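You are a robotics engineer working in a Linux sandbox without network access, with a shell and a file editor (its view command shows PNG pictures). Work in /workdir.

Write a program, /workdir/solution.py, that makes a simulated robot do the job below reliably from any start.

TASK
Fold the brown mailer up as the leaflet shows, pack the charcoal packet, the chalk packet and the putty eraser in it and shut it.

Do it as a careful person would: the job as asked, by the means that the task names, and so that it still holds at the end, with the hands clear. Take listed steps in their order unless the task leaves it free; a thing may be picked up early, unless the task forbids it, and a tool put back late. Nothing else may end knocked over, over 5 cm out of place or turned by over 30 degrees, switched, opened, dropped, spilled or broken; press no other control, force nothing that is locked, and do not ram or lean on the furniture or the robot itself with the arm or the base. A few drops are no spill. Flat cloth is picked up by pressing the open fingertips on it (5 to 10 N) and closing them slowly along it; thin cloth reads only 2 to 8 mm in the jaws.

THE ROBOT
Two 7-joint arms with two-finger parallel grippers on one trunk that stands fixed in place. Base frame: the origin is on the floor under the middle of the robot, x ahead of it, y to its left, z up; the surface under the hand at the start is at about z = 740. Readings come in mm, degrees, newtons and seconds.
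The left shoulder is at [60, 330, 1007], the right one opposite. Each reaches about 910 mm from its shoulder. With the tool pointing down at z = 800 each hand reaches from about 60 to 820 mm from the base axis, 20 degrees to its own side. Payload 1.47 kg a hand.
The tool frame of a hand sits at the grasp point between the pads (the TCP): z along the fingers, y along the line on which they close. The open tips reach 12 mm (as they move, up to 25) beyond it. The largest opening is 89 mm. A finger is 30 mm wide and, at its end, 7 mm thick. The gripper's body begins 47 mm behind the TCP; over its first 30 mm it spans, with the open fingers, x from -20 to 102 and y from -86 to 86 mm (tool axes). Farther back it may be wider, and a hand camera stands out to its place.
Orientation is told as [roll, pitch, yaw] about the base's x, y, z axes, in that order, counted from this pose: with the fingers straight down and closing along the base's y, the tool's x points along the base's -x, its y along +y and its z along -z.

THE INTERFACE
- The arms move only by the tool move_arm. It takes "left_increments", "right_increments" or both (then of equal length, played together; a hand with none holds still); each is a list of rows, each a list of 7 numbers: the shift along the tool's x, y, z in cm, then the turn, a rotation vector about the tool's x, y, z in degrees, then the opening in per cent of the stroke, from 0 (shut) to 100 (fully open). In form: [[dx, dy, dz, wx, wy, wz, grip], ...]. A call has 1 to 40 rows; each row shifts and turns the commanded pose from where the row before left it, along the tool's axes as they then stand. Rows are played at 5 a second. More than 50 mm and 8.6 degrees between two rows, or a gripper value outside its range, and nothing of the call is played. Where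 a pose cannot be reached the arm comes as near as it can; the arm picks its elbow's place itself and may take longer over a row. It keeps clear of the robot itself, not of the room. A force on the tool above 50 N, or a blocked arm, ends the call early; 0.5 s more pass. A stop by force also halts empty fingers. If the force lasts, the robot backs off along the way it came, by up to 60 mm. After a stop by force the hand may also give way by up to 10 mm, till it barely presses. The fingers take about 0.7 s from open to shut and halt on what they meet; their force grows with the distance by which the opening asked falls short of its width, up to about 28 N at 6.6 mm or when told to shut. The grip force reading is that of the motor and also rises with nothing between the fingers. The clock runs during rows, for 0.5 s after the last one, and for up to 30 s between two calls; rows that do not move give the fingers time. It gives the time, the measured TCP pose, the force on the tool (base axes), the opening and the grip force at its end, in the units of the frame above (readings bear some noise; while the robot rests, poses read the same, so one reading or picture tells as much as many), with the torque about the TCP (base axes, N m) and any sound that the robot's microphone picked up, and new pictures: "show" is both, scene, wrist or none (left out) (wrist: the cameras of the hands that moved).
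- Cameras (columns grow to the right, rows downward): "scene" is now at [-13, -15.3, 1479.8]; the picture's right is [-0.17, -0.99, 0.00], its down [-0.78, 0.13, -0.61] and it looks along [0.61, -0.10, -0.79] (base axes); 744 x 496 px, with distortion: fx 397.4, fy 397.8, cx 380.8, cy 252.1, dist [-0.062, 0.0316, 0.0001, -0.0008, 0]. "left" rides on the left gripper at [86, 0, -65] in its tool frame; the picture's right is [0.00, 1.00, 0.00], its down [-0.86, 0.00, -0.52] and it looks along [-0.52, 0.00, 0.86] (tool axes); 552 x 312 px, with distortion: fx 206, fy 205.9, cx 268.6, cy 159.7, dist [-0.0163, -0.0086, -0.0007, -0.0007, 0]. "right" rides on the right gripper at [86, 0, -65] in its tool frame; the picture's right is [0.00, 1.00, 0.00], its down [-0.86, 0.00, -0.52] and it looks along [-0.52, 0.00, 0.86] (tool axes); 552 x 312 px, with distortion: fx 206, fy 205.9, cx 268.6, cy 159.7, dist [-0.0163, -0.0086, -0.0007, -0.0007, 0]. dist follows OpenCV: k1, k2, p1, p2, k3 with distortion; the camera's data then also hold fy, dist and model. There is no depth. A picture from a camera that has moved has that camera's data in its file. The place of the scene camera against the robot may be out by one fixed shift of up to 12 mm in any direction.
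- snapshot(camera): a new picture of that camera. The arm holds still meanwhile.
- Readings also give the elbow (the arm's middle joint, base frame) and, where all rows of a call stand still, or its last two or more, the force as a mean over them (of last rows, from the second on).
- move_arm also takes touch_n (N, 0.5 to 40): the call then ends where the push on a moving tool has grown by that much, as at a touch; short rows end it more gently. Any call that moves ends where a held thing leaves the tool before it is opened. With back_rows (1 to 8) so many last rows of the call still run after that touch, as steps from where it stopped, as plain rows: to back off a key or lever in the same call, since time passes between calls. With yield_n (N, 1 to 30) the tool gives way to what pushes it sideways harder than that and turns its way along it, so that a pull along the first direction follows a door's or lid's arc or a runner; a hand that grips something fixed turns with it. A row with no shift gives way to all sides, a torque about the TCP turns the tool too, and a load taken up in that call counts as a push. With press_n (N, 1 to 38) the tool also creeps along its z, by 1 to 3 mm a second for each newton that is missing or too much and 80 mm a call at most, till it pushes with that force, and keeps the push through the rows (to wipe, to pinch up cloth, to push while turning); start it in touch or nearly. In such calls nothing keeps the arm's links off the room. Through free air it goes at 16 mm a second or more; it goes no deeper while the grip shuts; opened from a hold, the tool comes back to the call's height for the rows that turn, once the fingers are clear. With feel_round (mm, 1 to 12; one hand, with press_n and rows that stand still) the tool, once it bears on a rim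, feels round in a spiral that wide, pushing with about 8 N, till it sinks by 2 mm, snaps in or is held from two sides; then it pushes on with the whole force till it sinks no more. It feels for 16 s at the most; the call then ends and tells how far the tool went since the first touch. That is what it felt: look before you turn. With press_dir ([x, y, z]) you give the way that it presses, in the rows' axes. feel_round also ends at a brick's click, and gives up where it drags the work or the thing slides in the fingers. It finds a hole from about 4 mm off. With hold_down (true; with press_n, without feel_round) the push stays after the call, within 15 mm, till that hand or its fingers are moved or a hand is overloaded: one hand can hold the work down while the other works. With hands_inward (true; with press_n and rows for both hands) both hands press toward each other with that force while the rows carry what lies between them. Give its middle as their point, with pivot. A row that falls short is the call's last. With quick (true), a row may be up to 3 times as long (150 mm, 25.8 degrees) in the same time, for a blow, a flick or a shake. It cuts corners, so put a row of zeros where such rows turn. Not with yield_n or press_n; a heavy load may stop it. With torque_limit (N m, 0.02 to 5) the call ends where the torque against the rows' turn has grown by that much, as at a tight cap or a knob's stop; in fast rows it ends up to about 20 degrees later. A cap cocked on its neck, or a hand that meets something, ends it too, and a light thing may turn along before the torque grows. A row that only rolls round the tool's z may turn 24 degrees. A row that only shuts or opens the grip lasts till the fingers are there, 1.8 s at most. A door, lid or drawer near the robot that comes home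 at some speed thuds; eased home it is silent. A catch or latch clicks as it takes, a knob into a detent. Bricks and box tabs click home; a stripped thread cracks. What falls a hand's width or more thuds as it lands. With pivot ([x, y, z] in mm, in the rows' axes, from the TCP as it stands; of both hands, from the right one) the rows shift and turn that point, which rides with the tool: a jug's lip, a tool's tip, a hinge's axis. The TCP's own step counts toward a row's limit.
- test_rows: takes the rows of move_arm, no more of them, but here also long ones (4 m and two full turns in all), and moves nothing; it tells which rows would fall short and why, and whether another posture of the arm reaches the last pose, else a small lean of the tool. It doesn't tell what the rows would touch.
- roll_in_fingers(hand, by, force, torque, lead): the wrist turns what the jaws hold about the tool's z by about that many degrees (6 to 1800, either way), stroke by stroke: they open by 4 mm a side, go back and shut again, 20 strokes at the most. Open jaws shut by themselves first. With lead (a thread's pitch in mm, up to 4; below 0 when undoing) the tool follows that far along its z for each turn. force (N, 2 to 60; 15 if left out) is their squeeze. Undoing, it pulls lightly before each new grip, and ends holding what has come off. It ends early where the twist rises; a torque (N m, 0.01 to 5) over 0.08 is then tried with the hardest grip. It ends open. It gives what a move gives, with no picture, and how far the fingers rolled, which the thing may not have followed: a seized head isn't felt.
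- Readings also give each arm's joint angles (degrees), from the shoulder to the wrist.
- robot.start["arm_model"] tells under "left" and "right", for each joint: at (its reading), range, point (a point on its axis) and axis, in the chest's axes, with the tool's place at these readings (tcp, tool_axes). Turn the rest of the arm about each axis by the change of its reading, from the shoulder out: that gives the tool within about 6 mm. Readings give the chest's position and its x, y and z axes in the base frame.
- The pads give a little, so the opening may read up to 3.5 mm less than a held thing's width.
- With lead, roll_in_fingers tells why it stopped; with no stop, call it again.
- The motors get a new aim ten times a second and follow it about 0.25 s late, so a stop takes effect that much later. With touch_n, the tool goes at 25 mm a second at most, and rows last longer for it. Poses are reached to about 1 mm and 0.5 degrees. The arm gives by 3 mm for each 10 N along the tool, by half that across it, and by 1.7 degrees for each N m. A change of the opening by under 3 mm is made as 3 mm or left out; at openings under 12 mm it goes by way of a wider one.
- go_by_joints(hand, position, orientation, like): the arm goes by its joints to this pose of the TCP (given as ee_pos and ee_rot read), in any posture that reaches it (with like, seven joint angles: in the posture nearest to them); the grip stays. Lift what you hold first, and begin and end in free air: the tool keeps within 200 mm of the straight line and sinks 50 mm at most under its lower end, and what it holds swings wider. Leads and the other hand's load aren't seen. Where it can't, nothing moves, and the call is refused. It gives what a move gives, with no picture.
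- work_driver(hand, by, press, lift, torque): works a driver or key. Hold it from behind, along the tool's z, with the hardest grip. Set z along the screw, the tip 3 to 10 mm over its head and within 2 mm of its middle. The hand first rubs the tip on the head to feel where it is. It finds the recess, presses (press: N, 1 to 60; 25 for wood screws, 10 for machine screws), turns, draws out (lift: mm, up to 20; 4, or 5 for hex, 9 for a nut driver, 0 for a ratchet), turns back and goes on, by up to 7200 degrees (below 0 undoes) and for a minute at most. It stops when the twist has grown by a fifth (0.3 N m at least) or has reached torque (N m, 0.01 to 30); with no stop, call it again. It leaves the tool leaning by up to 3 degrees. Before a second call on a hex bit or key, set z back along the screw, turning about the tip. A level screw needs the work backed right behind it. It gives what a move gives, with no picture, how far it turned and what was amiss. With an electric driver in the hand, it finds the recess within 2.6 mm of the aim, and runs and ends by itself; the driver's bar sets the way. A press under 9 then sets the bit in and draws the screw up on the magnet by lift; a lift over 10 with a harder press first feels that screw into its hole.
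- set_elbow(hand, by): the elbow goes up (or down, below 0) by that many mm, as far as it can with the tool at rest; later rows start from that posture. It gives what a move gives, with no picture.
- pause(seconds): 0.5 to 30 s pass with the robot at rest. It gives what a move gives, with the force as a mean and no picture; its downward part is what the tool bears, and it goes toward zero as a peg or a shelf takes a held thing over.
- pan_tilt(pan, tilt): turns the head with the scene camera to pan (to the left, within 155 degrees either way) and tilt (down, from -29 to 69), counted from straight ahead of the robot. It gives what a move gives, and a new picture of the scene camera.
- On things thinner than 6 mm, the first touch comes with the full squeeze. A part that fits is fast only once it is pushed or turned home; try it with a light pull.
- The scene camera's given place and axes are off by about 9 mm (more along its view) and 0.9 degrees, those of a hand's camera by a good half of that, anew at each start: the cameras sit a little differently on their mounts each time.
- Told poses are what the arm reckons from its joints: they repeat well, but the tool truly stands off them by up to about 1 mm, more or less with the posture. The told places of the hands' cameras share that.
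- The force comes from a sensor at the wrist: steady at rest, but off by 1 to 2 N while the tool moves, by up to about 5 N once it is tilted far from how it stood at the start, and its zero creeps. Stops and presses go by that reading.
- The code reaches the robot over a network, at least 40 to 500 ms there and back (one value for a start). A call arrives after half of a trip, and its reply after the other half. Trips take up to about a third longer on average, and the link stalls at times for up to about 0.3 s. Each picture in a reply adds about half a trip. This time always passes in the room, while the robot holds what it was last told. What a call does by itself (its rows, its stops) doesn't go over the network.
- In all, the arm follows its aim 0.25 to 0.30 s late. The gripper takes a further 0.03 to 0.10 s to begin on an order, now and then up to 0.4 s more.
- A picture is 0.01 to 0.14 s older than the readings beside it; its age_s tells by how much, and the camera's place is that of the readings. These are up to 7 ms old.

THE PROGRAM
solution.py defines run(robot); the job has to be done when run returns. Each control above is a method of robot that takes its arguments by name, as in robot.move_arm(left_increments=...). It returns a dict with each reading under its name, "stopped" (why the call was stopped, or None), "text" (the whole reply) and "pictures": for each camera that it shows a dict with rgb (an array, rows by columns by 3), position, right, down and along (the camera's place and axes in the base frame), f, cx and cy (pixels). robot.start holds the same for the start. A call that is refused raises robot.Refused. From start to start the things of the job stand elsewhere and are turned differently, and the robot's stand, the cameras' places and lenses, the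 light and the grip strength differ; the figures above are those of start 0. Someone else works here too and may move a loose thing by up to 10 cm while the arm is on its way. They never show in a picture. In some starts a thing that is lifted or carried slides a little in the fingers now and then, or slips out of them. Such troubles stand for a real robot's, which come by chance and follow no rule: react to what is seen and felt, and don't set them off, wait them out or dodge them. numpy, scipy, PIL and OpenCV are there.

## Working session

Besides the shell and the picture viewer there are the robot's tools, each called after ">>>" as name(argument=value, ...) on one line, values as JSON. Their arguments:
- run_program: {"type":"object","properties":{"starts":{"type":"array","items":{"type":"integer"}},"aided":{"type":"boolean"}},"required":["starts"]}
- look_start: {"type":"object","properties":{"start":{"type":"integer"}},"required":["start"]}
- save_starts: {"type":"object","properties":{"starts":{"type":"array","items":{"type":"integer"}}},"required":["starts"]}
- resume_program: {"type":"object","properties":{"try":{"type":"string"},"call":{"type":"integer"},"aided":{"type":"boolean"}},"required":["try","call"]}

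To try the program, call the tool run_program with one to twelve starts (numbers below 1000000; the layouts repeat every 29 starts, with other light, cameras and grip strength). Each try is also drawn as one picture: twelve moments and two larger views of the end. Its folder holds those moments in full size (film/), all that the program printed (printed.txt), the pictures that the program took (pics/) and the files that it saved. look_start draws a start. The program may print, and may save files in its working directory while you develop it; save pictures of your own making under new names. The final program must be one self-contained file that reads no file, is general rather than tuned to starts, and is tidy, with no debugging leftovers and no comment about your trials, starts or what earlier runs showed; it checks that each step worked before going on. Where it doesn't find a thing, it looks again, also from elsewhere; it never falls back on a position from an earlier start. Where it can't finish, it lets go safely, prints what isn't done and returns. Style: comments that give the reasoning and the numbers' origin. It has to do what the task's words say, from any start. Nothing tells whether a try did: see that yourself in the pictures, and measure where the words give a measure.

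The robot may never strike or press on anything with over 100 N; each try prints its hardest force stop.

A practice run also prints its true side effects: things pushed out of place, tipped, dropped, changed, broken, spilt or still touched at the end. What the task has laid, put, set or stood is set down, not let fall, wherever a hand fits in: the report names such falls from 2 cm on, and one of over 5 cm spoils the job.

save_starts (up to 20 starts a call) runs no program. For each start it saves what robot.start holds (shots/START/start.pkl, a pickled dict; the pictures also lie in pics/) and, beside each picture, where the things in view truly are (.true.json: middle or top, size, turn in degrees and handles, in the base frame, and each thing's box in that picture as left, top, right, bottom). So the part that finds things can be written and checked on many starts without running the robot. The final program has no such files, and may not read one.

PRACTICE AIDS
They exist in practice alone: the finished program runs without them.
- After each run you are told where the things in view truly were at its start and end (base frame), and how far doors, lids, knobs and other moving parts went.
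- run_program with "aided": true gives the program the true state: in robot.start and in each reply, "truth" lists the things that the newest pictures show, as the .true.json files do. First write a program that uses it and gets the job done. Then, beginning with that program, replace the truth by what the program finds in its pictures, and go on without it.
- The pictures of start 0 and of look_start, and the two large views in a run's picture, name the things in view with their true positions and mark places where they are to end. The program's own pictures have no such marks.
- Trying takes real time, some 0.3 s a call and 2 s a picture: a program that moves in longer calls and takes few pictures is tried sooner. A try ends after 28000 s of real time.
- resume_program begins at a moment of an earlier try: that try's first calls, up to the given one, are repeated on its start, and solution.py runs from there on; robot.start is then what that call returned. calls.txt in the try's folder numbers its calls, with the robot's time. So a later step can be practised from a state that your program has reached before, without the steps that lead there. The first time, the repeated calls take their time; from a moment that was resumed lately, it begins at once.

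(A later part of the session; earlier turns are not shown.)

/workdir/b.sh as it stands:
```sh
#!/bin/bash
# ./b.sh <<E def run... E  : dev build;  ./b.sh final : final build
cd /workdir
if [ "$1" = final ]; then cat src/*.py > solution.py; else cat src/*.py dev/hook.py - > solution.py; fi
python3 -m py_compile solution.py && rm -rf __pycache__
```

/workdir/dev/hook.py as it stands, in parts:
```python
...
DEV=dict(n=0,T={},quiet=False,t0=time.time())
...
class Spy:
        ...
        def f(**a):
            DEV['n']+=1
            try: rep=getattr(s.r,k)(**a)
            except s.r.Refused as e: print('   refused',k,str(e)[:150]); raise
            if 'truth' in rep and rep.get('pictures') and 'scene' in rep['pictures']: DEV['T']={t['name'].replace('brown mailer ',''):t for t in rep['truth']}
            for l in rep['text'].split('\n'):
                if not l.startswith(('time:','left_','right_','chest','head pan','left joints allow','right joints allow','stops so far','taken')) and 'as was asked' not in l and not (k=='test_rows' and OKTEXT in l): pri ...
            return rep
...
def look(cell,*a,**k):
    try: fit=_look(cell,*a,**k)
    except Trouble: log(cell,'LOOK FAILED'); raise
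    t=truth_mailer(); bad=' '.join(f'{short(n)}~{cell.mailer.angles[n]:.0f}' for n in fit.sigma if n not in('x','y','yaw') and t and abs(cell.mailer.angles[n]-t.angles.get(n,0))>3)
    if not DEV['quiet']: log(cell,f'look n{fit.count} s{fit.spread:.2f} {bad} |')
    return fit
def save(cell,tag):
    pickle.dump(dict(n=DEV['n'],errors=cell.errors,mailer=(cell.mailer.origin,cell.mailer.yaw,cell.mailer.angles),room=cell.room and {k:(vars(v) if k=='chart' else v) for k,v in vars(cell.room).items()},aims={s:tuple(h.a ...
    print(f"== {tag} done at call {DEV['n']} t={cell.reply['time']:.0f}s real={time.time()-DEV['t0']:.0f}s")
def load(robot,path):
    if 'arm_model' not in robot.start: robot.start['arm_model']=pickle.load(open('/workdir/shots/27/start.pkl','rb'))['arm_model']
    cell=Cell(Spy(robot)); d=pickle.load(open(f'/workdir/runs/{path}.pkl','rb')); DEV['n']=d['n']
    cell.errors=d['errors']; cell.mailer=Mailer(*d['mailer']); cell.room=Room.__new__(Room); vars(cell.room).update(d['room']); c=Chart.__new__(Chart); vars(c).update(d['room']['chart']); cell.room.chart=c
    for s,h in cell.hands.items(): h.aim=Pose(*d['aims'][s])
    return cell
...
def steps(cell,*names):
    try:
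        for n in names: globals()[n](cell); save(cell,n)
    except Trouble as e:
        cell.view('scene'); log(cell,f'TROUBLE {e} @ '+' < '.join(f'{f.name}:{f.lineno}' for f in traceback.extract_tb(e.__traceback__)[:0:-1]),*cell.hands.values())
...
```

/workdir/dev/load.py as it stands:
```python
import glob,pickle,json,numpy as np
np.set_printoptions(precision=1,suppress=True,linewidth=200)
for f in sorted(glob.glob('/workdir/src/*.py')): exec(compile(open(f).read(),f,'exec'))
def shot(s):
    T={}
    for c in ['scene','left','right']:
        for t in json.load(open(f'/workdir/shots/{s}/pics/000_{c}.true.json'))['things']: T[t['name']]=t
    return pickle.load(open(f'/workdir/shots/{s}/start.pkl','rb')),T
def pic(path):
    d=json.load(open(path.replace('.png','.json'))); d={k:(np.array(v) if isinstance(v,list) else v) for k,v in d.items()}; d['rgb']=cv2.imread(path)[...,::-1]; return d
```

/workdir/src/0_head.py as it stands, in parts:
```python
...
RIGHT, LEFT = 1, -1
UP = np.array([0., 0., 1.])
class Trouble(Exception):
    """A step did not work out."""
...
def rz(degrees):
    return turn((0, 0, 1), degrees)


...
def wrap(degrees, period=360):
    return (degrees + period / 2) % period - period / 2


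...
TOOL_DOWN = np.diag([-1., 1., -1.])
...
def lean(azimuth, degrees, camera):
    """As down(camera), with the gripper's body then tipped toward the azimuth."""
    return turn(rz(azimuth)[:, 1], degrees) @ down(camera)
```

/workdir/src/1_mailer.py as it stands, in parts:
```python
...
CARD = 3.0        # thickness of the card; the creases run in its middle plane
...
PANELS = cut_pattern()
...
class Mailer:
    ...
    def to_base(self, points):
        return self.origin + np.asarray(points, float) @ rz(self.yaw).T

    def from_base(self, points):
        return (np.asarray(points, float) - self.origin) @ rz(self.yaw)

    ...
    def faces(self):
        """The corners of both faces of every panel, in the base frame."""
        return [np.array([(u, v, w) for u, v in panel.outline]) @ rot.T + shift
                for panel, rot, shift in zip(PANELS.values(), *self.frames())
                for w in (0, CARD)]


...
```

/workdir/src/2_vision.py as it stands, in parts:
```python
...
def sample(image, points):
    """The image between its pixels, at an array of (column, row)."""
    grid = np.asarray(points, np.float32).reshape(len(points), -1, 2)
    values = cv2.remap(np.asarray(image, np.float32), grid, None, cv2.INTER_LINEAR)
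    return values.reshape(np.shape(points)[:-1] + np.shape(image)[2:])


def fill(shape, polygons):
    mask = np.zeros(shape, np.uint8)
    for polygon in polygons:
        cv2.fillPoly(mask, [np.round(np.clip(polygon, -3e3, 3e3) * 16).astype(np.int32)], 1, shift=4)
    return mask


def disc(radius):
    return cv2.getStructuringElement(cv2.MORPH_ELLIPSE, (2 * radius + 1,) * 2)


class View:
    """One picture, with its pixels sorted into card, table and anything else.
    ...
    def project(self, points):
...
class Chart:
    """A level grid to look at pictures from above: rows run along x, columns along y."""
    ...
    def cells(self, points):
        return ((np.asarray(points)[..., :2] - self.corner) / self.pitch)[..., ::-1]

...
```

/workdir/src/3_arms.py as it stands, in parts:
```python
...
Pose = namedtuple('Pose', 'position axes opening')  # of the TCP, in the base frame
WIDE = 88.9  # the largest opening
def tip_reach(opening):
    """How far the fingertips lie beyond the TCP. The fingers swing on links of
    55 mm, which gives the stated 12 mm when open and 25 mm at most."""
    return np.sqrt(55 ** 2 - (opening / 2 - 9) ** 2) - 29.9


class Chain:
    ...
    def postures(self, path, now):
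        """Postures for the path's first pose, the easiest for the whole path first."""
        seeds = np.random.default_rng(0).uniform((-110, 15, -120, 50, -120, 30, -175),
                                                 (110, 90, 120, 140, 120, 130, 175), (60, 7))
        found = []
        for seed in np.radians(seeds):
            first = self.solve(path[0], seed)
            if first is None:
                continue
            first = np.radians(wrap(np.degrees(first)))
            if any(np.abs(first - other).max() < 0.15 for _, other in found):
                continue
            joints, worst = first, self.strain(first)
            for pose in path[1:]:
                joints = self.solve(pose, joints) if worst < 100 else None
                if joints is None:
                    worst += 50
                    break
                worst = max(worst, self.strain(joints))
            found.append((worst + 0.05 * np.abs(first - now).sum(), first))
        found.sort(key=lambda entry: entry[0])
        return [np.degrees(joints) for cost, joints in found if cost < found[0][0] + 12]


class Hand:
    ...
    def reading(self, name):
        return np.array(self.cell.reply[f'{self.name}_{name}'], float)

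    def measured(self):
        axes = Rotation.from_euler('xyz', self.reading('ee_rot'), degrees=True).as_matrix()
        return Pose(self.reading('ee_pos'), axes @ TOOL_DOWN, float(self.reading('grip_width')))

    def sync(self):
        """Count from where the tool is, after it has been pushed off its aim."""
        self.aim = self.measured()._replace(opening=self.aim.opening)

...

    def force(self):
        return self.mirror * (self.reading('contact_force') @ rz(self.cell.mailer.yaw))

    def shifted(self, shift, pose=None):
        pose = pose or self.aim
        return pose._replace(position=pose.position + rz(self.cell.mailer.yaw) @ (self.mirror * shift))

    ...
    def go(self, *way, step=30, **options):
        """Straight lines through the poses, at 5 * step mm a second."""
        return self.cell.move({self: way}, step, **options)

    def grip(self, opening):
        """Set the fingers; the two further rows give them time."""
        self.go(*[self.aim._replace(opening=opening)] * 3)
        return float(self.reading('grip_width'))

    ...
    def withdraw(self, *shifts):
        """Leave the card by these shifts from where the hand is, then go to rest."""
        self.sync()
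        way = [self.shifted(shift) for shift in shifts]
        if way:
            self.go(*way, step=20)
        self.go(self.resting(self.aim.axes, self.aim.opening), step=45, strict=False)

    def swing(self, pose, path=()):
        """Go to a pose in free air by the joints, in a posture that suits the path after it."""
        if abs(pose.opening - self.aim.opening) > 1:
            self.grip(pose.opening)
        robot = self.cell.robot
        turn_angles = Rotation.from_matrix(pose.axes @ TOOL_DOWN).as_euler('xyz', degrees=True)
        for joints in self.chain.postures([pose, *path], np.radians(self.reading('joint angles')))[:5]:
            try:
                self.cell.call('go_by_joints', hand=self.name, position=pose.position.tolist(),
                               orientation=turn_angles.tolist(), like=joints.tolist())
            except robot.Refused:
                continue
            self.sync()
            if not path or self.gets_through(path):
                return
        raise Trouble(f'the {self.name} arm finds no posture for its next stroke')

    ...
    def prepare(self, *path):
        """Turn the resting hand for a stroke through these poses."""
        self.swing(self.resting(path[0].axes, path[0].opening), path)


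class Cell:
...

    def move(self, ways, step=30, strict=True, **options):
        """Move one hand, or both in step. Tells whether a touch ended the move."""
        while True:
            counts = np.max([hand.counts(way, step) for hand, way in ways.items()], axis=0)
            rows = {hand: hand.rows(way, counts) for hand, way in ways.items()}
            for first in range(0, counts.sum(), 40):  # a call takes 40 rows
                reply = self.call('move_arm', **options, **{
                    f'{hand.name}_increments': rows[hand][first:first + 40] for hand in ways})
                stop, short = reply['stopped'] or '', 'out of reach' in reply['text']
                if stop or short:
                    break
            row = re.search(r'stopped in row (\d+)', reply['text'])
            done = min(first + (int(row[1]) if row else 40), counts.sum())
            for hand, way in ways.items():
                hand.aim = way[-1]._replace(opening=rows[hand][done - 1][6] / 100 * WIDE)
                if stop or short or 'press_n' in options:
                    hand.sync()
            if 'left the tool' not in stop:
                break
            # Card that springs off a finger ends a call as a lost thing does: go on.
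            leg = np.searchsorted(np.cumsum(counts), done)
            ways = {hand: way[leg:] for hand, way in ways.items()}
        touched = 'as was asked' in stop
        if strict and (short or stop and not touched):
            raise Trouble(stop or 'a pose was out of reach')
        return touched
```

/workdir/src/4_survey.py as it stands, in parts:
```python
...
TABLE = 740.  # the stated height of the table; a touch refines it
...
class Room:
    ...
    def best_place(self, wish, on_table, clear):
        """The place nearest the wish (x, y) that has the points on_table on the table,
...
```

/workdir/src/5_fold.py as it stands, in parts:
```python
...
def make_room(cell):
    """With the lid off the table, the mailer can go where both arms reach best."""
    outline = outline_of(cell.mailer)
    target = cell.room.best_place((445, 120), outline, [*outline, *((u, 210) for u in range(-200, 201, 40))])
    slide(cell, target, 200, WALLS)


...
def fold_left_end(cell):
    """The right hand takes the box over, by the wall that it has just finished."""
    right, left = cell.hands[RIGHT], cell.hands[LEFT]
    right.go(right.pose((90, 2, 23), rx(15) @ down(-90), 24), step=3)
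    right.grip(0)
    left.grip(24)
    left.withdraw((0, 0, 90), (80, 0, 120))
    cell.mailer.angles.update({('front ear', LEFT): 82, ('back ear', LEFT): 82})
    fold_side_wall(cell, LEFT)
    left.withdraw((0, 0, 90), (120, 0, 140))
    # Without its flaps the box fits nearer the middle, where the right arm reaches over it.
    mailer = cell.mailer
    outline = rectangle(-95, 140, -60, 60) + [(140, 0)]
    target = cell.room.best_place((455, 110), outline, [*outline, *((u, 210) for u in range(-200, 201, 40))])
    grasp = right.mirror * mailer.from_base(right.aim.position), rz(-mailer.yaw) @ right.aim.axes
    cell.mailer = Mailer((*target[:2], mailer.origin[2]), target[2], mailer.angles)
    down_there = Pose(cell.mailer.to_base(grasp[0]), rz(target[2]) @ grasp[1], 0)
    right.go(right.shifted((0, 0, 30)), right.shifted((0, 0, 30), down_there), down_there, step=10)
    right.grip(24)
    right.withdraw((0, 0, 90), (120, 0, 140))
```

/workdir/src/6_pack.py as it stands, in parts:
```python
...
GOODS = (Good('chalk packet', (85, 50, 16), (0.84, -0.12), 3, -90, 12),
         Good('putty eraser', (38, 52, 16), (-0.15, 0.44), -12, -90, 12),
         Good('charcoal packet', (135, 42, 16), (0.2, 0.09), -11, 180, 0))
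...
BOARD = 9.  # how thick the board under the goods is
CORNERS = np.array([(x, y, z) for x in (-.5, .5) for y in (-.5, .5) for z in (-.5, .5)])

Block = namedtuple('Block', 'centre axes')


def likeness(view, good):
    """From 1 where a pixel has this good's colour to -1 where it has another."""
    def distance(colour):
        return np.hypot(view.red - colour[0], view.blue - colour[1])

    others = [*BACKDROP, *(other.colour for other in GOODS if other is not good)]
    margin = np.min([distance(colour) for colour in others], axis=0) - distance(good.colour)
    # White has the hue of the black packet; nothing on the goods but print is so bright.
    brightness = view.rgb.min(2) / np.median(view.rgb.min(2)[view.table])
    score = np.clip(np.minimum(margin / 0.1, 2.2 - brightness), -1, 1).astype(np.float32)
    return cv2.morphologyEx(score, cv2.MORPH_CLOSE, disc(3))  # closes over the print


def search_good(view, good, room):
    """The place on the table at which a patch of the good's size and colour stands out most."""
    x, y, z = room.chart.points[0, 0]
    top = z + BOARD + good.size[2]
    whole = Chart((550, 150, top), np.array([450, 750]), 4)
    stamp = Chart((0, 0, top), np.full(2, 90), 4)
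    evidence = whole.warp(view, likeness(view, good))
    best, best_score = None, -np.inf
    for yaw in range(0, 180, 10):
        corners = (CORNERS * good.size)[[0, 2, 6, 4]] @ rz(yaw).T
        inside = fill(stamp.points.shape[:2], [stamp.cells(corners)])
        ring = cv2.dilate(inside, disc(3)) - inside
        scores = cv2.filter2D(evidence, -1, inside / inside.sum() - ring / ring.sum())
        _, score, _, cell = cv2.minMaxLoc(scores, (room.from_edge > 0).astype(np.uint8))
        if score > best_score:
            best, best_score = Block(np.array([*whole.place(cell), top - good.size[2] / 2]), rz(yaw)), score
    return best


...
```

View /workdir/v.png

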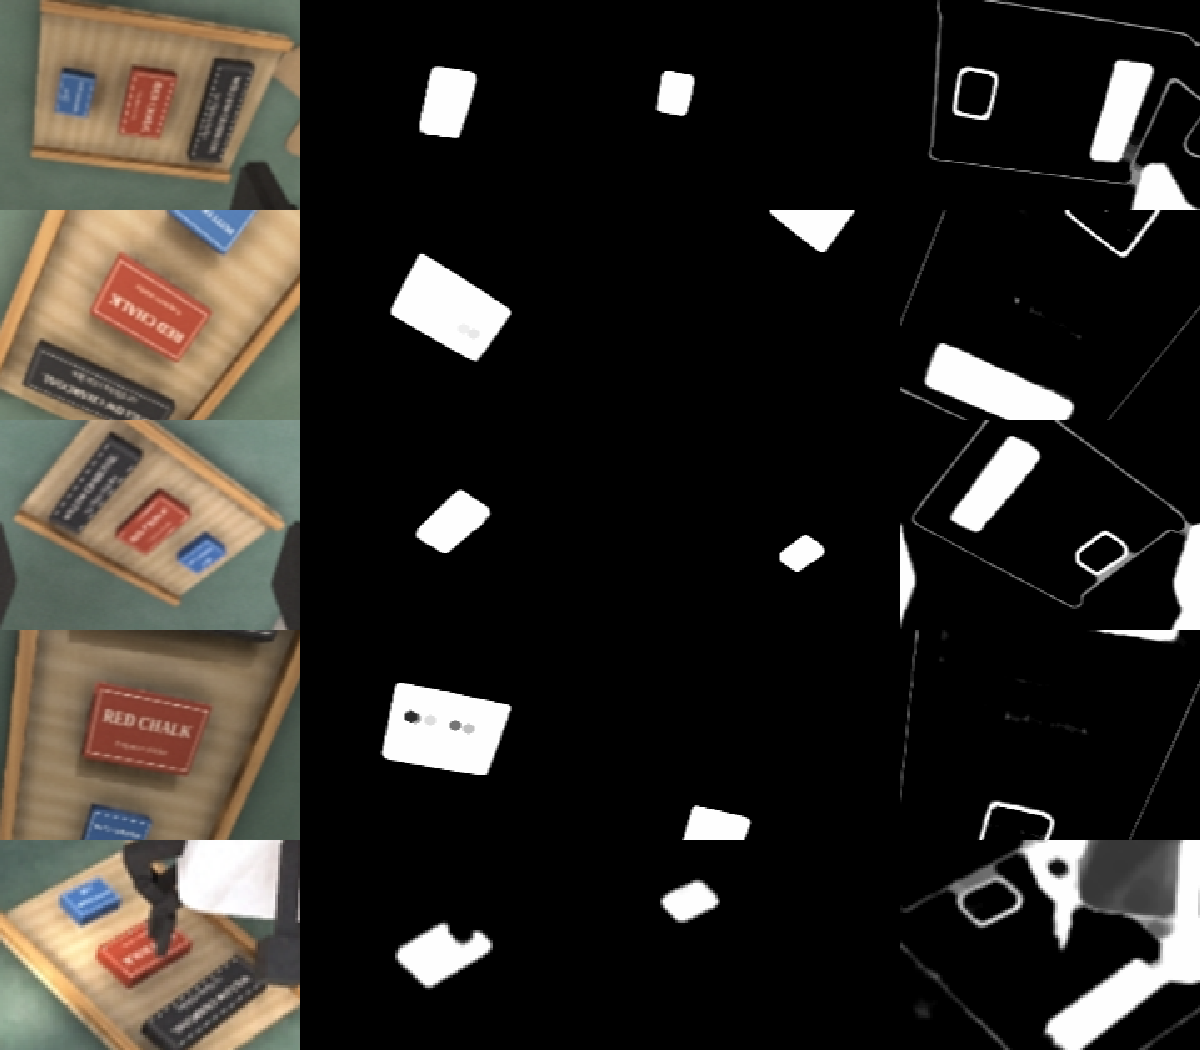

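```bash
cd /workdir && python3 - <<'E'
import re
p='src/6_pack.py'; s=open(p).read()
s=s.replace('''def likeness(view, good):
    """From 1 where a pixel has this good's colour to -1 where it has another."""''','''def likeness(cell, view, good):
    """From 1 where a pixel has this good's colour to -1 where it has another; 0 if it is hidden."""''')
s=s.replace('''    return cv2.morphologyEx(score, cv2.MORPH_CLOSE, disc(3))  # closes over the print
''','''    # Closed over the print; blur against the brighter board takes a pixel off the rim.
    score = cv2.erode(cv2.dilate(score, disc(4)), disc(3))
    walls = [view.project(face) for face, name in zip(cell.mailer.faces()[::2], PANELS)
             if name in ('front', ('outer', RIGHT))]
    score[(fill(score.shape, walls) > 0) & (score < 0)] = 0
    fingers = [hull(view, finger) for finger in cell.hands[RIGHT].fingers()]
    score[cv2.dilate(fill(score.shape, fingers), disc(2)) > 0] = 0
    return score
''')
s=s.replace('''Block = namedtuple('Block', 'centre axes')

''','''Block = namedtuple('Block', 'centre axes')


def corners_of(good, block):
    return block.centre + (CORNERS * good.size) @ block.axes.T


def hull(view, points):
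    return cv2.convexHull(view.project(points).astype(np.float32))[:, 0]

''')
i=s.index('def search_good')
s=s[:i]+'''def search_good(cell, view, good):
    """The place on the table at which a patch of the good's size and colour stands out most."""
    room, height = cell.room, good.size[2]
    patch = Chart((0, 0, 0), np.full(2, 90), room.chart.pitch)
    evidence = sample(likeness(cell, view, good), view.project(room.chart.points + UP * (BOARD + height)))
    best, best_score = None, -np.inf
    for yaw in range(0, 180, 10):
        outline = corners_of(good, Block(0, rz(yaw)))[[0, 2, 6, 4]]
        inside = fill(patch.points.shape[:2], [patch.cells(outline)])
        ring = cv2.dilate(inside, disc(3)) - inside
        scores = cv2.filter2D(evidence, -1, inside / inside.sum() - ring / ring.sum())
        _, score, _, (column, row) = cv2.minMaxLoc(scores, (room.from_edge > 0).astype(np.uint8))
        if score > best_score:
            best, best_score = Block(room.chart.points[row, column] + UP * (BOARD + height / 2), rz(yaw)), score
    return best


def fit_good(cell, view, good, guess, free):
    """Move the guess till its silhouette holds most of the good's colour. free numbers
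    what may change: 0 to 2 the shifts along its own axes, 3 to 5 the turns about them.
    Gives None if the silhouette is not mostly of that colour in the end."""
    score = likeness(cell, view, good)
    running = np.cumsum(score, 1)

    def moved(values):
        change = np.zeros(6)
        change[list(free)] = values
        return Block(guess.centre + guess.axes @ change[:3],
                     guess.axes @ Rotation.from_rotvec(change[3:], degrees=True).as_matrix())

    def content(values):
        """By Green's theorem, a sum over an area is that of the rows' running sums along its rim."""
        corners = hull(view, corners_of(good, moved(values)))
        sides = np.roll(corners, -1, 0) - corners
        rim = corners[:, None] + sides[:, None] * np.linspace(0.01, 0.99, 50)[:, None] - (0.5, 0)
        rim[..., 0] = rim[..., 0].clip(0, running.shape[1] - 1)
        return sample(running, rim).mean(1) @ sides[:, 1]

    values = np.zeros(len(free))
    for spread in (8, 3):
        simplex = values + spread * np.vstack([np.zeros(len(free)), np.eye(len(free))])
        values = minimize(lambda v: -content(v), values, method='Nelder-Mead',
                          options=dict(initial_simplex=simplex, xatol=0.1, fatol=np.inf)).x
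    block = moved(values)
    area = cv2.contourArea(hull(view, corners_of(good, block)))
    return block if content(values) > 0.45 * area and np.abs(values).max() < 45 else None


def see_good(cell, good, camera):
    """Where the good lies, or None. Only the near camera tells its height, by its size."""
    view = cell.view(camera)
    return fit_good(cell, view, good, search_good(cell, view, good),
                    (0, 1, 5) if camera == 'scene' else (0, 1, 2, 5))


def find_good(cell, good):
    """Look for it from where the hand is, then with the hand out of the way, then over the table."""
    hand = cell.hands[RIGHT]
    for spot in (None, (380, -420), (520, -250), (400, -60)):
        if spot:
            hand.swing(Pose(np.array([*spot, TABLE + 260]), TOOL_DOWN, WIDE))
        block = see_good(cell, good, 'right') or see_good(cell, good, 'scene')
        if block:
            return block
    raise Trouble(f'the {good.name} is not to be seen')


def straddle(good, block, height, slack=0.):
    """The pose in which the fingers stand round the block, slack mm wider than it,
    with their lowest corner this high over its foot."""
    axes, opening = block.axes @ lean(0, good.tilt, 0), good.size[1] + slack
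    tip = block.centre + UP * (height - good.size[2] / 2 + 12 * np.sin(np.radians(good.tilt)))
    return Pose(tip - axes[:, 2] * tip_reach(opening), axes, opening)


def turned_like(block, other):
    """A block looks the same after half a turn: give it the heading nearer to the other's."""
    return block if block.axes[:, 0] @ other.axes[:, 0] > 0 else Block(block.centre, block.axes @ rz(180))


def berth(cell, good, shift=(0, 0, 0)):
    """The good in its place on the stack, or shifted from there."""
    below = sum(other.size[2] for other in GOODS[:GOODS.index(good)])
    centre = np.add((0, good.v, CARD + below + good.size[2] / 2), shift)
    return Block(cell.mailer.to_base(centre), rz(cell.mailer.yaw + good.heading))


def over_box(cell, good, u=0., w=95.):
    """The good carried with its foot at the height w, and well before the lid."""
    return Block(cell.mailer.to_base((u, -35, w + good.size[2] / 2)), berth(cell, good).axes)


def pick_up(cell, good, block, slack):
    """Gives where it lay."""
    hand = cell.hands[RIGHT]

    def path(block):
        return [straddle(good, block, 110, 20), straddle(good, block, 0),
                straddle(good, over_box(cell, good), 0), straddle(good, berth(cell, good), 0)]

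    block = min((block, Block(block.centre, block.axes @ rz(180))), key=lambda b: hand.effort(path(b)))
    hand.prepare(*path(block))
    hand.go(straddle(good, block, 170, 20))
    # It may be moved while the hand comes, so it is looked at from each height.
    for height in (110, 45, None):
        seen = see_good(cell, good, 'right')
        if not seen or height is None and np.linalg.norm((seen.centre - block.centre)[:2]) > 12:
            raise Trouble(f'the {good.name} has moved')
        block = turned_like(seen, block)
        if height:
            hand.go(straddle(good, block, height, 20))
    hand.go(straddle(good, block, 24, slack), step=10)
    hand.go(straddle(good, block, -8, slack), step=3, touch_n=4)
    lowest = hand.measured().position[2] - straddle(good, block, 0, slack).position[2]
    if lowest > 9:
        raise Trouble(f'the fingers do not get down beside the {good.name}')
    # Closing lengthens the fingers, and the pads hold firmly at 3 mm under the width.
    hand.go(hand.shifted((0, 0, 1.5 + 0.15 * slack)))
    if not good.size[1] - 4 < hand.grip(good.size[1] - 3) < good.size[1] + 3:
        raise Trouble(f'the {good.name} is not between the fingers')
    return block


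def in_hand(cell, good):
    """Where the held good is; it may have slid or swung between the pads."""
    position, axes, _ = cell.hands[RIGHT].measured()
    centre = position + axes[:, 2] * (tip_reach(good.size[1]) - 4)
    block = fit_good(cell, cell.view('right'), good, Block(centre, axes @ lean(0, good.tilt, 0).T), (0, 1, 2, 4))
    if not block:
        raise Trouble(f'the {good.name} has slipped out')
    return block


def set_down(cell, good, origin):
    hand = cell.hands[RIGHT]

    def carrying(block, height=0.):
        return straddle(good, block, height + 2, -3)

    # Low over the table as long as may be, so that a slip does no harm.
    if cell.mailer.from_base(origin.centre)[0] > 200:
        hand.go(carrying(origin, 28), carrying(over_box(cell, good, 230, 37)), step=25, holding=True)
    look(cell)
    hand.go(hand.shifted((0, 0, 100 - hand.tip()[2])), carrying(over_box(cell, good)), step=20, holding=True)
    for attempt in range(3):
        block = in_hand(cell, good)
        slid = (block.centre - over_box(cell, good).centre) * (1, 1, 0)
        hangs = block.centre[2] - corners_of(good, block)[:, 2].min() - good.size[2] / 2 \\
            + over_box(cell, good).centre[2] - block.centre[2]
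        goal = berth(cell, good)
        goal = Block(goal.centre - slid + UP * hangs, goal.axes)
        hand.go(carrying(goal, 85 - cell.mailer.from_base(berth(cell, good).centre)[2] + 8), step=10, holding=True)
        hand.go(carrying(goal, -8), step=4, touch_n=4, holding=True)
        if hand.measured().position[2] - carrying(goal).position[2] < 6:
            break
        hand.go(hand.shifted((0, 0, 100 - hand.tip()[2])), carrying(over_box(cell, good)), step=10, holding=True)
    else:
        raise Trouble(f'the {good.name} does not go into the box')
    hand.grip(good.size[1] + 6)
    hand.go(hand.shifted((0, 0, 95 - hand.tip()[2])), step=12)


def is_packed(cell, good):
    goal = berth(cell, good)
    block = fit_good(cell, cell.view('right'), good, goal, (0, 1, 5))
    return block


def pack(cell):
    hand = cell.hands[RIGHT]
    for good in GOODS:
        block = find_good(cell, good)
        origin = pick_up(cell, good, block, 9)
        set_down(cell, good, origin)
        is_packed(cell, good)
        hand.withdraw((0, -35, 50), (200, -35, 70))
'''
open(p,'w').write(s)

p='src/3_arms.py'; s=open(p).read()
s=s.replace('''        """Postures for the path's first pose, the easiest for the whole path first."""''','''        """Costs and postures for the path's first pose, the easiest for the whole path first."""''')
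s=s.replace("return [np.degrees(joints) for cost, joints in found if cost < found[0][0] + 12]","return [(cost, np.degrees(joints)) for cost, joints in found if cost < found[0][0] + 12]")
s=s.replace("for joints in self.chain.postures([pose, *path], np.radians(self.reading('joint angles')))[:5]:","for _, joints in self.postures([pose, *path])[:5]:")
s=s.replace('''    def swing(self, pose, path=()):''','''    def postures(self, path):
        return self.chain.postures(path, np.radians(self.reading('joint angles')))

    def effort(self, path):
        return min([cost for cost, _ in self.postures(path)], default=np.inf)

    def swing(self, pose, path=()):''')
s=s.replace('''    def force(self):''','''    def fingers(self):
        """The corners of a wedge round each finger with its links, in the base frame."""
        position, axes, opening = self.measured()
        tip = tip_reach(opening)
        return [position + np.array([(x, side * (opening / 2 + y), z) for x in (-15, 15) for y, z in
                                     ((0, tip), (8, tip), (0, -45), (46, -30), (46, -45))]) @ axes.T
                for side in (1, -1)]

    def force(self):''')
s=s.replace("def move(self, ways, step=30, strict=True, **options):","def move(self, ways, step=30, strict=True, holding=False, **options):")
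s=s.replace("            if 'left the tool' not in stop:\n","            if holding or 'left the tool' not in stop:\n")
open(p,'w').write(s)

p='src/5_fold.py'; s=open(p).read()
i=s.index("    # Without its flaps the box fits nearer the middle")
s=s[:i]+'''    right.grip(24)
    right.withdraw((0, 0, 90), (120, 0, 140))
'''
s=s.replace('''    target = cell.room.best_place((445, 120), outline, [*outline, *((u, 210) for u in range(-200, 201, 40))])''','''    behind = [(u, v) for u in range(-200, 201, 40) for v in (90, 150, 210)]  # for the hands at the lid
    target = cell.room.best_place((445, 120), outline, [*outline, *behind])''')
open(p,'w').write(s)
E
cat >> dev/hook.py <<'E'
def good_err(good,b):
    t=DEV['T'].get(good.name)
    if b is None: return 'None'
    yaw=np.degrees(np.arctan2(b.axes[1,0],b.axes[0,0]))-(90 if good.size[0]<good.size[1] else 0)
    if not t: return f'{b.centre} {yaw:.0f}'
    return f"err{b.centre-t['centre']} {wrap(yaw-t['yaw'],180):.1f} pitch{np.degrees(np.arcsin(b.axes[2,0])):.1f}/{t['tilt']}"
_fit_good=fit_good
def fit_good(cell,view,good,guess,free):
    b=_fit_good(cell,view,good,guess,free)
    if not DEV['quiet']:
        if DEV.get('aided'): cell.view('scene')
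        print(f"[{DEV['n']}] fit {good.name[:5]} {free} {good_err(good,b)}", b and cell.mailer.from_base(b.centre))
    return b
E
./b.sh <<'E'
def run(robot):
    DEV['aided']=True
    cell=load(robot,'070_start7/state_fold_left_end')
    r=cell.hands[RIGHT]; r.sync(); r.aim=r.aim._replace(opening=0)
    r.grip(24); r.withdraw((0,0,90),(120,0,140)); look(cell); save(cell,'free')
    steps(cell,'pack')
E
tail -5 runs/070_start7/calls.txt
```

```text
249 560.2 s move_arm
250 562.6 s move_arm
251 562.9 s snapshot
252 566.3 s move_arm
253 567.6 s move_arm
```

>>> resume_program(try="070_start7", call=253, aided=true)

```text
start 7: the program ran to its end; ended at 653 s after 64 calls; force stops 0; side effects: none; picture: runs/071_start7/film.png
truly, at the start (base frame, mm): brown mailer middle [299.0, 194.0, 741.0], turned -82.0 degrees; charcoal packet middle [462.0, -105.0, 757.0], turned 15.0 degrees; brown mailer inside top [303.0, 195.0, 743.0], turned -82.0 degrees; chalk packet middle [480.0, -189.0, 757.0], turned 12.0 degrees; putty eraser middle [497.0, -269.0, 757.0], turned 9.0 degrees; brown mailer lid middle [472.0, 219.0, 741.0], turned to -0.0 degrees (shut 90.0, open 0.0); brown mailer left lid wing middle [455.0, 326.0, 741.0], turned to 0.0 degrees (shut 90.0, open 0.0); goods board middle [479.0, -185.0, 750.0], turned 12.0 degrees; brown mailer tuck flap middle [554.0, 231.0, 741.0], turned to -0.0 degrees (shut 90.0, open 0.0); brown mailer back wall middle [386.0, 207.0, 741.0], turned to -0.0 degrees (shut 90.0, open 0.0); brown mailer left back ear middle [369.0, 318.0, 741.0], turned to 0.0 degrees (shut 90.0, open 0.0); brown mailer right lid wing middle [486.0, 111.0, 741.0], turned to 0.0 degrees (shut 90.0, open 0.0);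 brown mailer right back ear middle [401.0, 95.0, 741.0], turned to 0.0 degrees (shut 90.0, open 0.0); brown mailer left outer wall middle [281.0, 323.0, 741.0], turned to -0.0 degrees (shut 90.0, open 0.0); brown mailer left wall top middle [275.0, 362.0, 741.0], turned to 0.0 degrees (shut 90.0, open 0.0); mailer leaflet middle [759.0, 194.0, 873.0], turned -88.0 degrees
truly, at the end (base frame, mm): brown mailer middle [414.0, 208.0, 741.0], turned -91.0 degrees; charcoal packet middle [462.0, -105.0, 757.0], turned 15.0 degrees; brown mailer inside top [418.0, 208.0, 743.0], turned -91.0 degrees; chalk packet middle [421.0, 209.0, 751.0], turned 0.0 degrees; putty eraser middle [478.0, -231.0, 757.0], turned 22.0 degrees; goods board middle [479.0, -185.0, 750.0], turned 12.0 degrees; brown mailer left lid wing middle [469.0, 316.0, 863.0], turned to 0.0 degrees (shut 90.0, open 0.0); brown mailer left wall top middle [415.0, 298.0, 814.0], turned to 93.6 degrees (shut 90.0, open 0.0); brown mailer left outer wall middle [415.0, 302.0, 778.0], turned to 89.6 degrees (shut 90.0, open 0.0); brown mailer left inner wall middle [415.0, 294.0, 778.0], turned to 85.8 degrees (shut 90.0, open 0.0); brown mailer right lid wing middle [467.0, 99.0, 863.0], turned to 0.1 degrees (shut 90.0, open 0.0); brown mailer right outer wall middle [413.0, 115.0, 778.0], turned to 89.7 degrees (shut 90.0, open 0.0); brown mailer tuck flap middle [470.0, 208.0, 947.0], turned to 0.0 degrees (shut 90.0, open 0.0); brown mailer right back ear middle [442.0, 118.0, 777.0], turned to 89.5 degrees (shut 90.0, open 0.0); brown mailer right wall top middle [413.0, 118.0, 815.0], turned to 82.3 degrees (shut 90.0, open 0.0); brown mailer right inner wall middle [413.0, 122.0, 780.0], turned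 to 97.1 degrees (shut 90.0, open 0.0)
truly, parts that move: brown mailer lid turns from 90 (shut) to 0 (open) degrees: -0 at the start, -1.1 to 0.8 on the way, -0.9 at the end; brown mailer left lid wing turns from 90 (shut) to 0 (open) degrees: 0 at the start, 0 to 0 on the way, 0 at the end; brown mailer tuck flap turns from 90 (shut) to 0 (open) degrees: -0 at the start, -0 to 0.2 on the way, 0 at the end; brown mailer back wall turns from 90 (shut) to 0 (open) degrees: -0 at the start, -0 to 90.1 on the way, 89.3 at the end; brown mailer left back ear turns from 90 (shut) to 0 (open) degrees: 0 at the start, -1.1 to 138.1 on the way, 89.5 at the end; brown mailer right lid wing turns from 90 (shut) to 0 (open) degrees: 0 at the start, 0 to 0.1 on the way, 0.1 at the end; brown mailer right back ear turns from 90 (shut) to 0 (open) degrees: 0 at the start, -1.1 to 146.6 on the way, 89.5 at the end; brown mailer left outer wall turns from 90 (shut) to 0 (open) degrees: -0 at the start, -1.4 to 90.2 on the way, 89.6 at the end
[259] look n336 s0.38  | Ro90 Rt82 Ri97 Rfe90 Lo90 Lt94 Li86 Lbe90 Lfe90 d[-0.3 -0.1] -0.4
== free done at call 259 t=574s real=575s
[261] fit chalk (0, 1, 2, 5) err[-1.6  1.   3.6] 0.3 pitch0.0/0 [394.8  66.3  20.6]
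[267] fit chalk (0, 1, 2, 5) err[-1.6 -0.8  6.5] -0.2 pitch0.0/0 [396.6  66.2  23.5]
[270] fit chalk (0, 1, 2, 5) err[-1.1 -0.5  3.6] 0.1 pitch0.0/0 [396.3  66.7  20.6]
[273] fit chalk (0, 1, 2, 5) err[-0.3 -0.3  2.1] -0.1 pitch0.0/0 [396.   67.5  19.1]
[281] look n311 s0.34  | F90 Ro90 Rt82 Ri97 Rbe90 Lo90 Lt94 Li86 d[ 0.3 -0.5] -0.3
[284] fit chalk (0, 1, 2, 4) err[-4.8 -0.3  2.9] 0.0 pitch-1.3/0 [ -0.5 -39.9 101.9]
[289] fit chalk (0, 1, 2, 4) err[-5.8 -0.1  2.9] -0.5 pitch-1.6/0 [  0.3 -41.9 101.9]
[295] fit chalk (0, 1, 5) err[ 0.2 -0.8  0. ] -0.3 pitch0.0/0 [-1.   9.1 11. ]
[299] fit putty (0, 1, 2, 5) err[ 4.1 -3.5 -1.8] -1.5 pitch0.0/0 [479.8  89.1  15.2]
[305] fit putty (0, 1, 2, 5) err[ 0.6 -0.7  0.1] -0.4 pitch0.0/0 [476.9  85.7  17.1]
[308] fit putty (0, 1, 2, 5) err[ 0.8 -1.7 -2. ] -0.4 pitch0.0/0 [478.   85.8  15. ]
[311] fit putty (0, 1, 2, 5) err[ 1.1 -1.5 -0.5] 0.3 pitch0.0/0 [477.7  86.1  16.5]
   >316 move stopped in row 8 (right hand): the held thing left the tool; the commanded pose is now the measured one
[317] TROUBLE stopped in row 8 (right hand): the held thing left the tool; the commanded pose is now the measured one @ move:656 < go:540 < set_down:1330 < pack:1362 r[360.2  28.5  41.2]F[-0.5 -0.   0. ] l[250.2 -32.2 189.6]F[ 0.1 -0.2 -0.3] Ro90 Rt82 Ri97 Rbe90 Lo90 Lt94 Li86 d[-0.8  1.9] -0.6
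```

```bash
cd /workdir && ls runs/071_start7/pics | grep right.png | tr '\n' ' '; python3 - <<'E'
exec(open('dev/load.py').read())
import os
fs=sorted(f for f in os.listdir('runs/071_start7/pics') if f.endswith('right.png'))
ims=[cv2.imread('runs/071_start7/pics/'+f) for f in fs[3:9]]
cv2.imwrite('v.png',np.vstack([np.hstack(ims[i:i+2]) for i in (0,2,4)])); print(fs[3:9])
E
```

```text
300_right.png 302_right.png 308_right.png 311_right.png 314_right.png 322_right.png 325_right.png 330_right.png 336_right.png 340_right.png 346_right.png 349_right.png 352_right.png ['311_right.png', '314_right.png', '322_right.png', '325_right.png', '330_right.png', '336_right.png']
```

View /workdir/v.png

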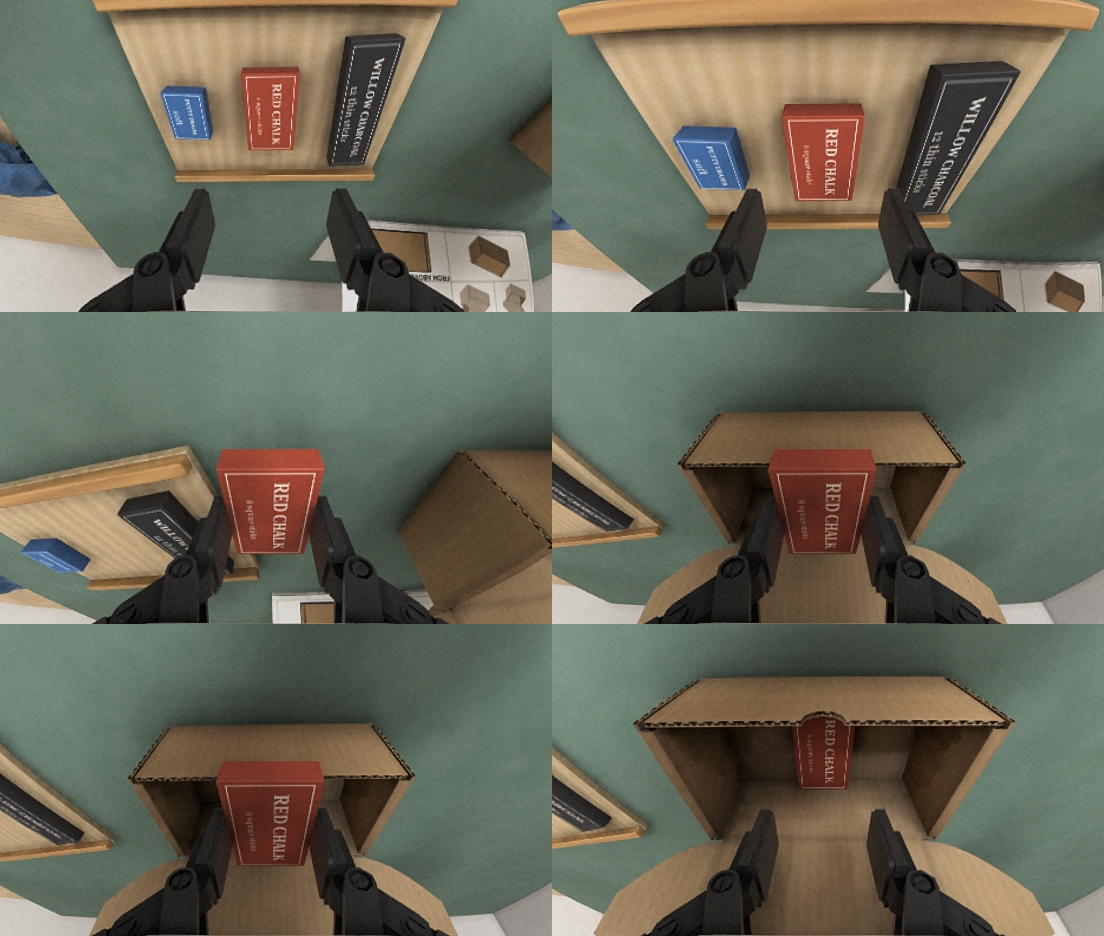

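```bash
cd /workdir && python3 - <<'E'
exec(open('dev/load.py').read())
v=View(pic('runs/071_start7/pics/336_right.png'),np.zeros(6))
for n,(x,y) in dict(chalk=(255,150),chalk2=(250,125),floorL=(225,135),floorR=(320,135),wallL=(150,140),wallR=(400,140),back=(270,180),back2=(200,170),lid=(270,260),front=(270,70),corner=(190,150)).items(): print(n,np.round([v.red[y,x],v.blue[y,x]],2).tolist(),v.rgb[y,x])
v=View(pic('runs/071_start7/pics/325_right.png'),np.zeros(6))
for n,(x,y) in dict(chalk=(240,200),end=(270,145),back=(270,255),l=(205,170),r=(335,170)).items(): print(n,np.round([v.red[y,x],v.blue[y,x]],2).tolist(),v.rgb[y,x])
v=View(pic('runs/071_start7/pics/314_right.png'),np.zeros(6))
for n,(x,y) in dict(rail=(270,15),rail2=(270,220),board=(200,80),shadow=(190,120),char=(385,100),charside=(372,100),eraser=(140,150),erside=(185,150)).items(): print(n,np.round([v.red[y,x],v.blue[y,x]],2).tolist(),v.rgb[y,x])
E
```

```text
chalk [0.99, -0.22] [82.8 36.3 26. ]
chalk2 [1.03, -0.28] [78.1 33.  22.2]
floorL [0.4, -0.26] [51.6 41.  28.1]
floorR [0.39, -0.14] [81.7 65.3 50.7]
wallL [0.46, -0.25] [67.2 50.  34.8]
wallR [0.47, -0.31] [75.5 55.7 36.4]
back [0.38, -0.15] [116.5  93.5  71.7]
back2 [0.38, -0.2] [58.1 46.6 33.9]
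lid [0.38, -0.2] [119.2  96.6  70.6]
front [0.41, -0.23] [131.1 102.3  72.4]
corner [0.48, -0.31] [27.9 20.3 13.3]
chalk [0.98, -0.2] [75.7 33.6 24.6]
end [0.92, -0.15] [130.7  61.4  47.2]
back [0.39, -0.19] [105.1  84.   61.7]
l [0.56, -0.41] [23.9 16.1  9.6]
r [0.37, -0.1] [63.3 51.7 41.7]
rail [0.45, -0.31] [182.8 135.8  88. ]
rail2 [0.49, -0.33] [104.6  74.9  47.4]
board [0.31, -0.12] [202.5 173.  135.7]
shadow [0.3, -0.13] [188.  162.7 125.8]
char [0.19, 0.14] [52.8 50.9 51.7]
charside [0.25, 0.03] [40.1 36.5 33.1]
eraser [-0.28, 0.52] [ 73.8 114.3 169.2]
erside [-0.06, 0.44] [47.5 59.1 80.6]
```

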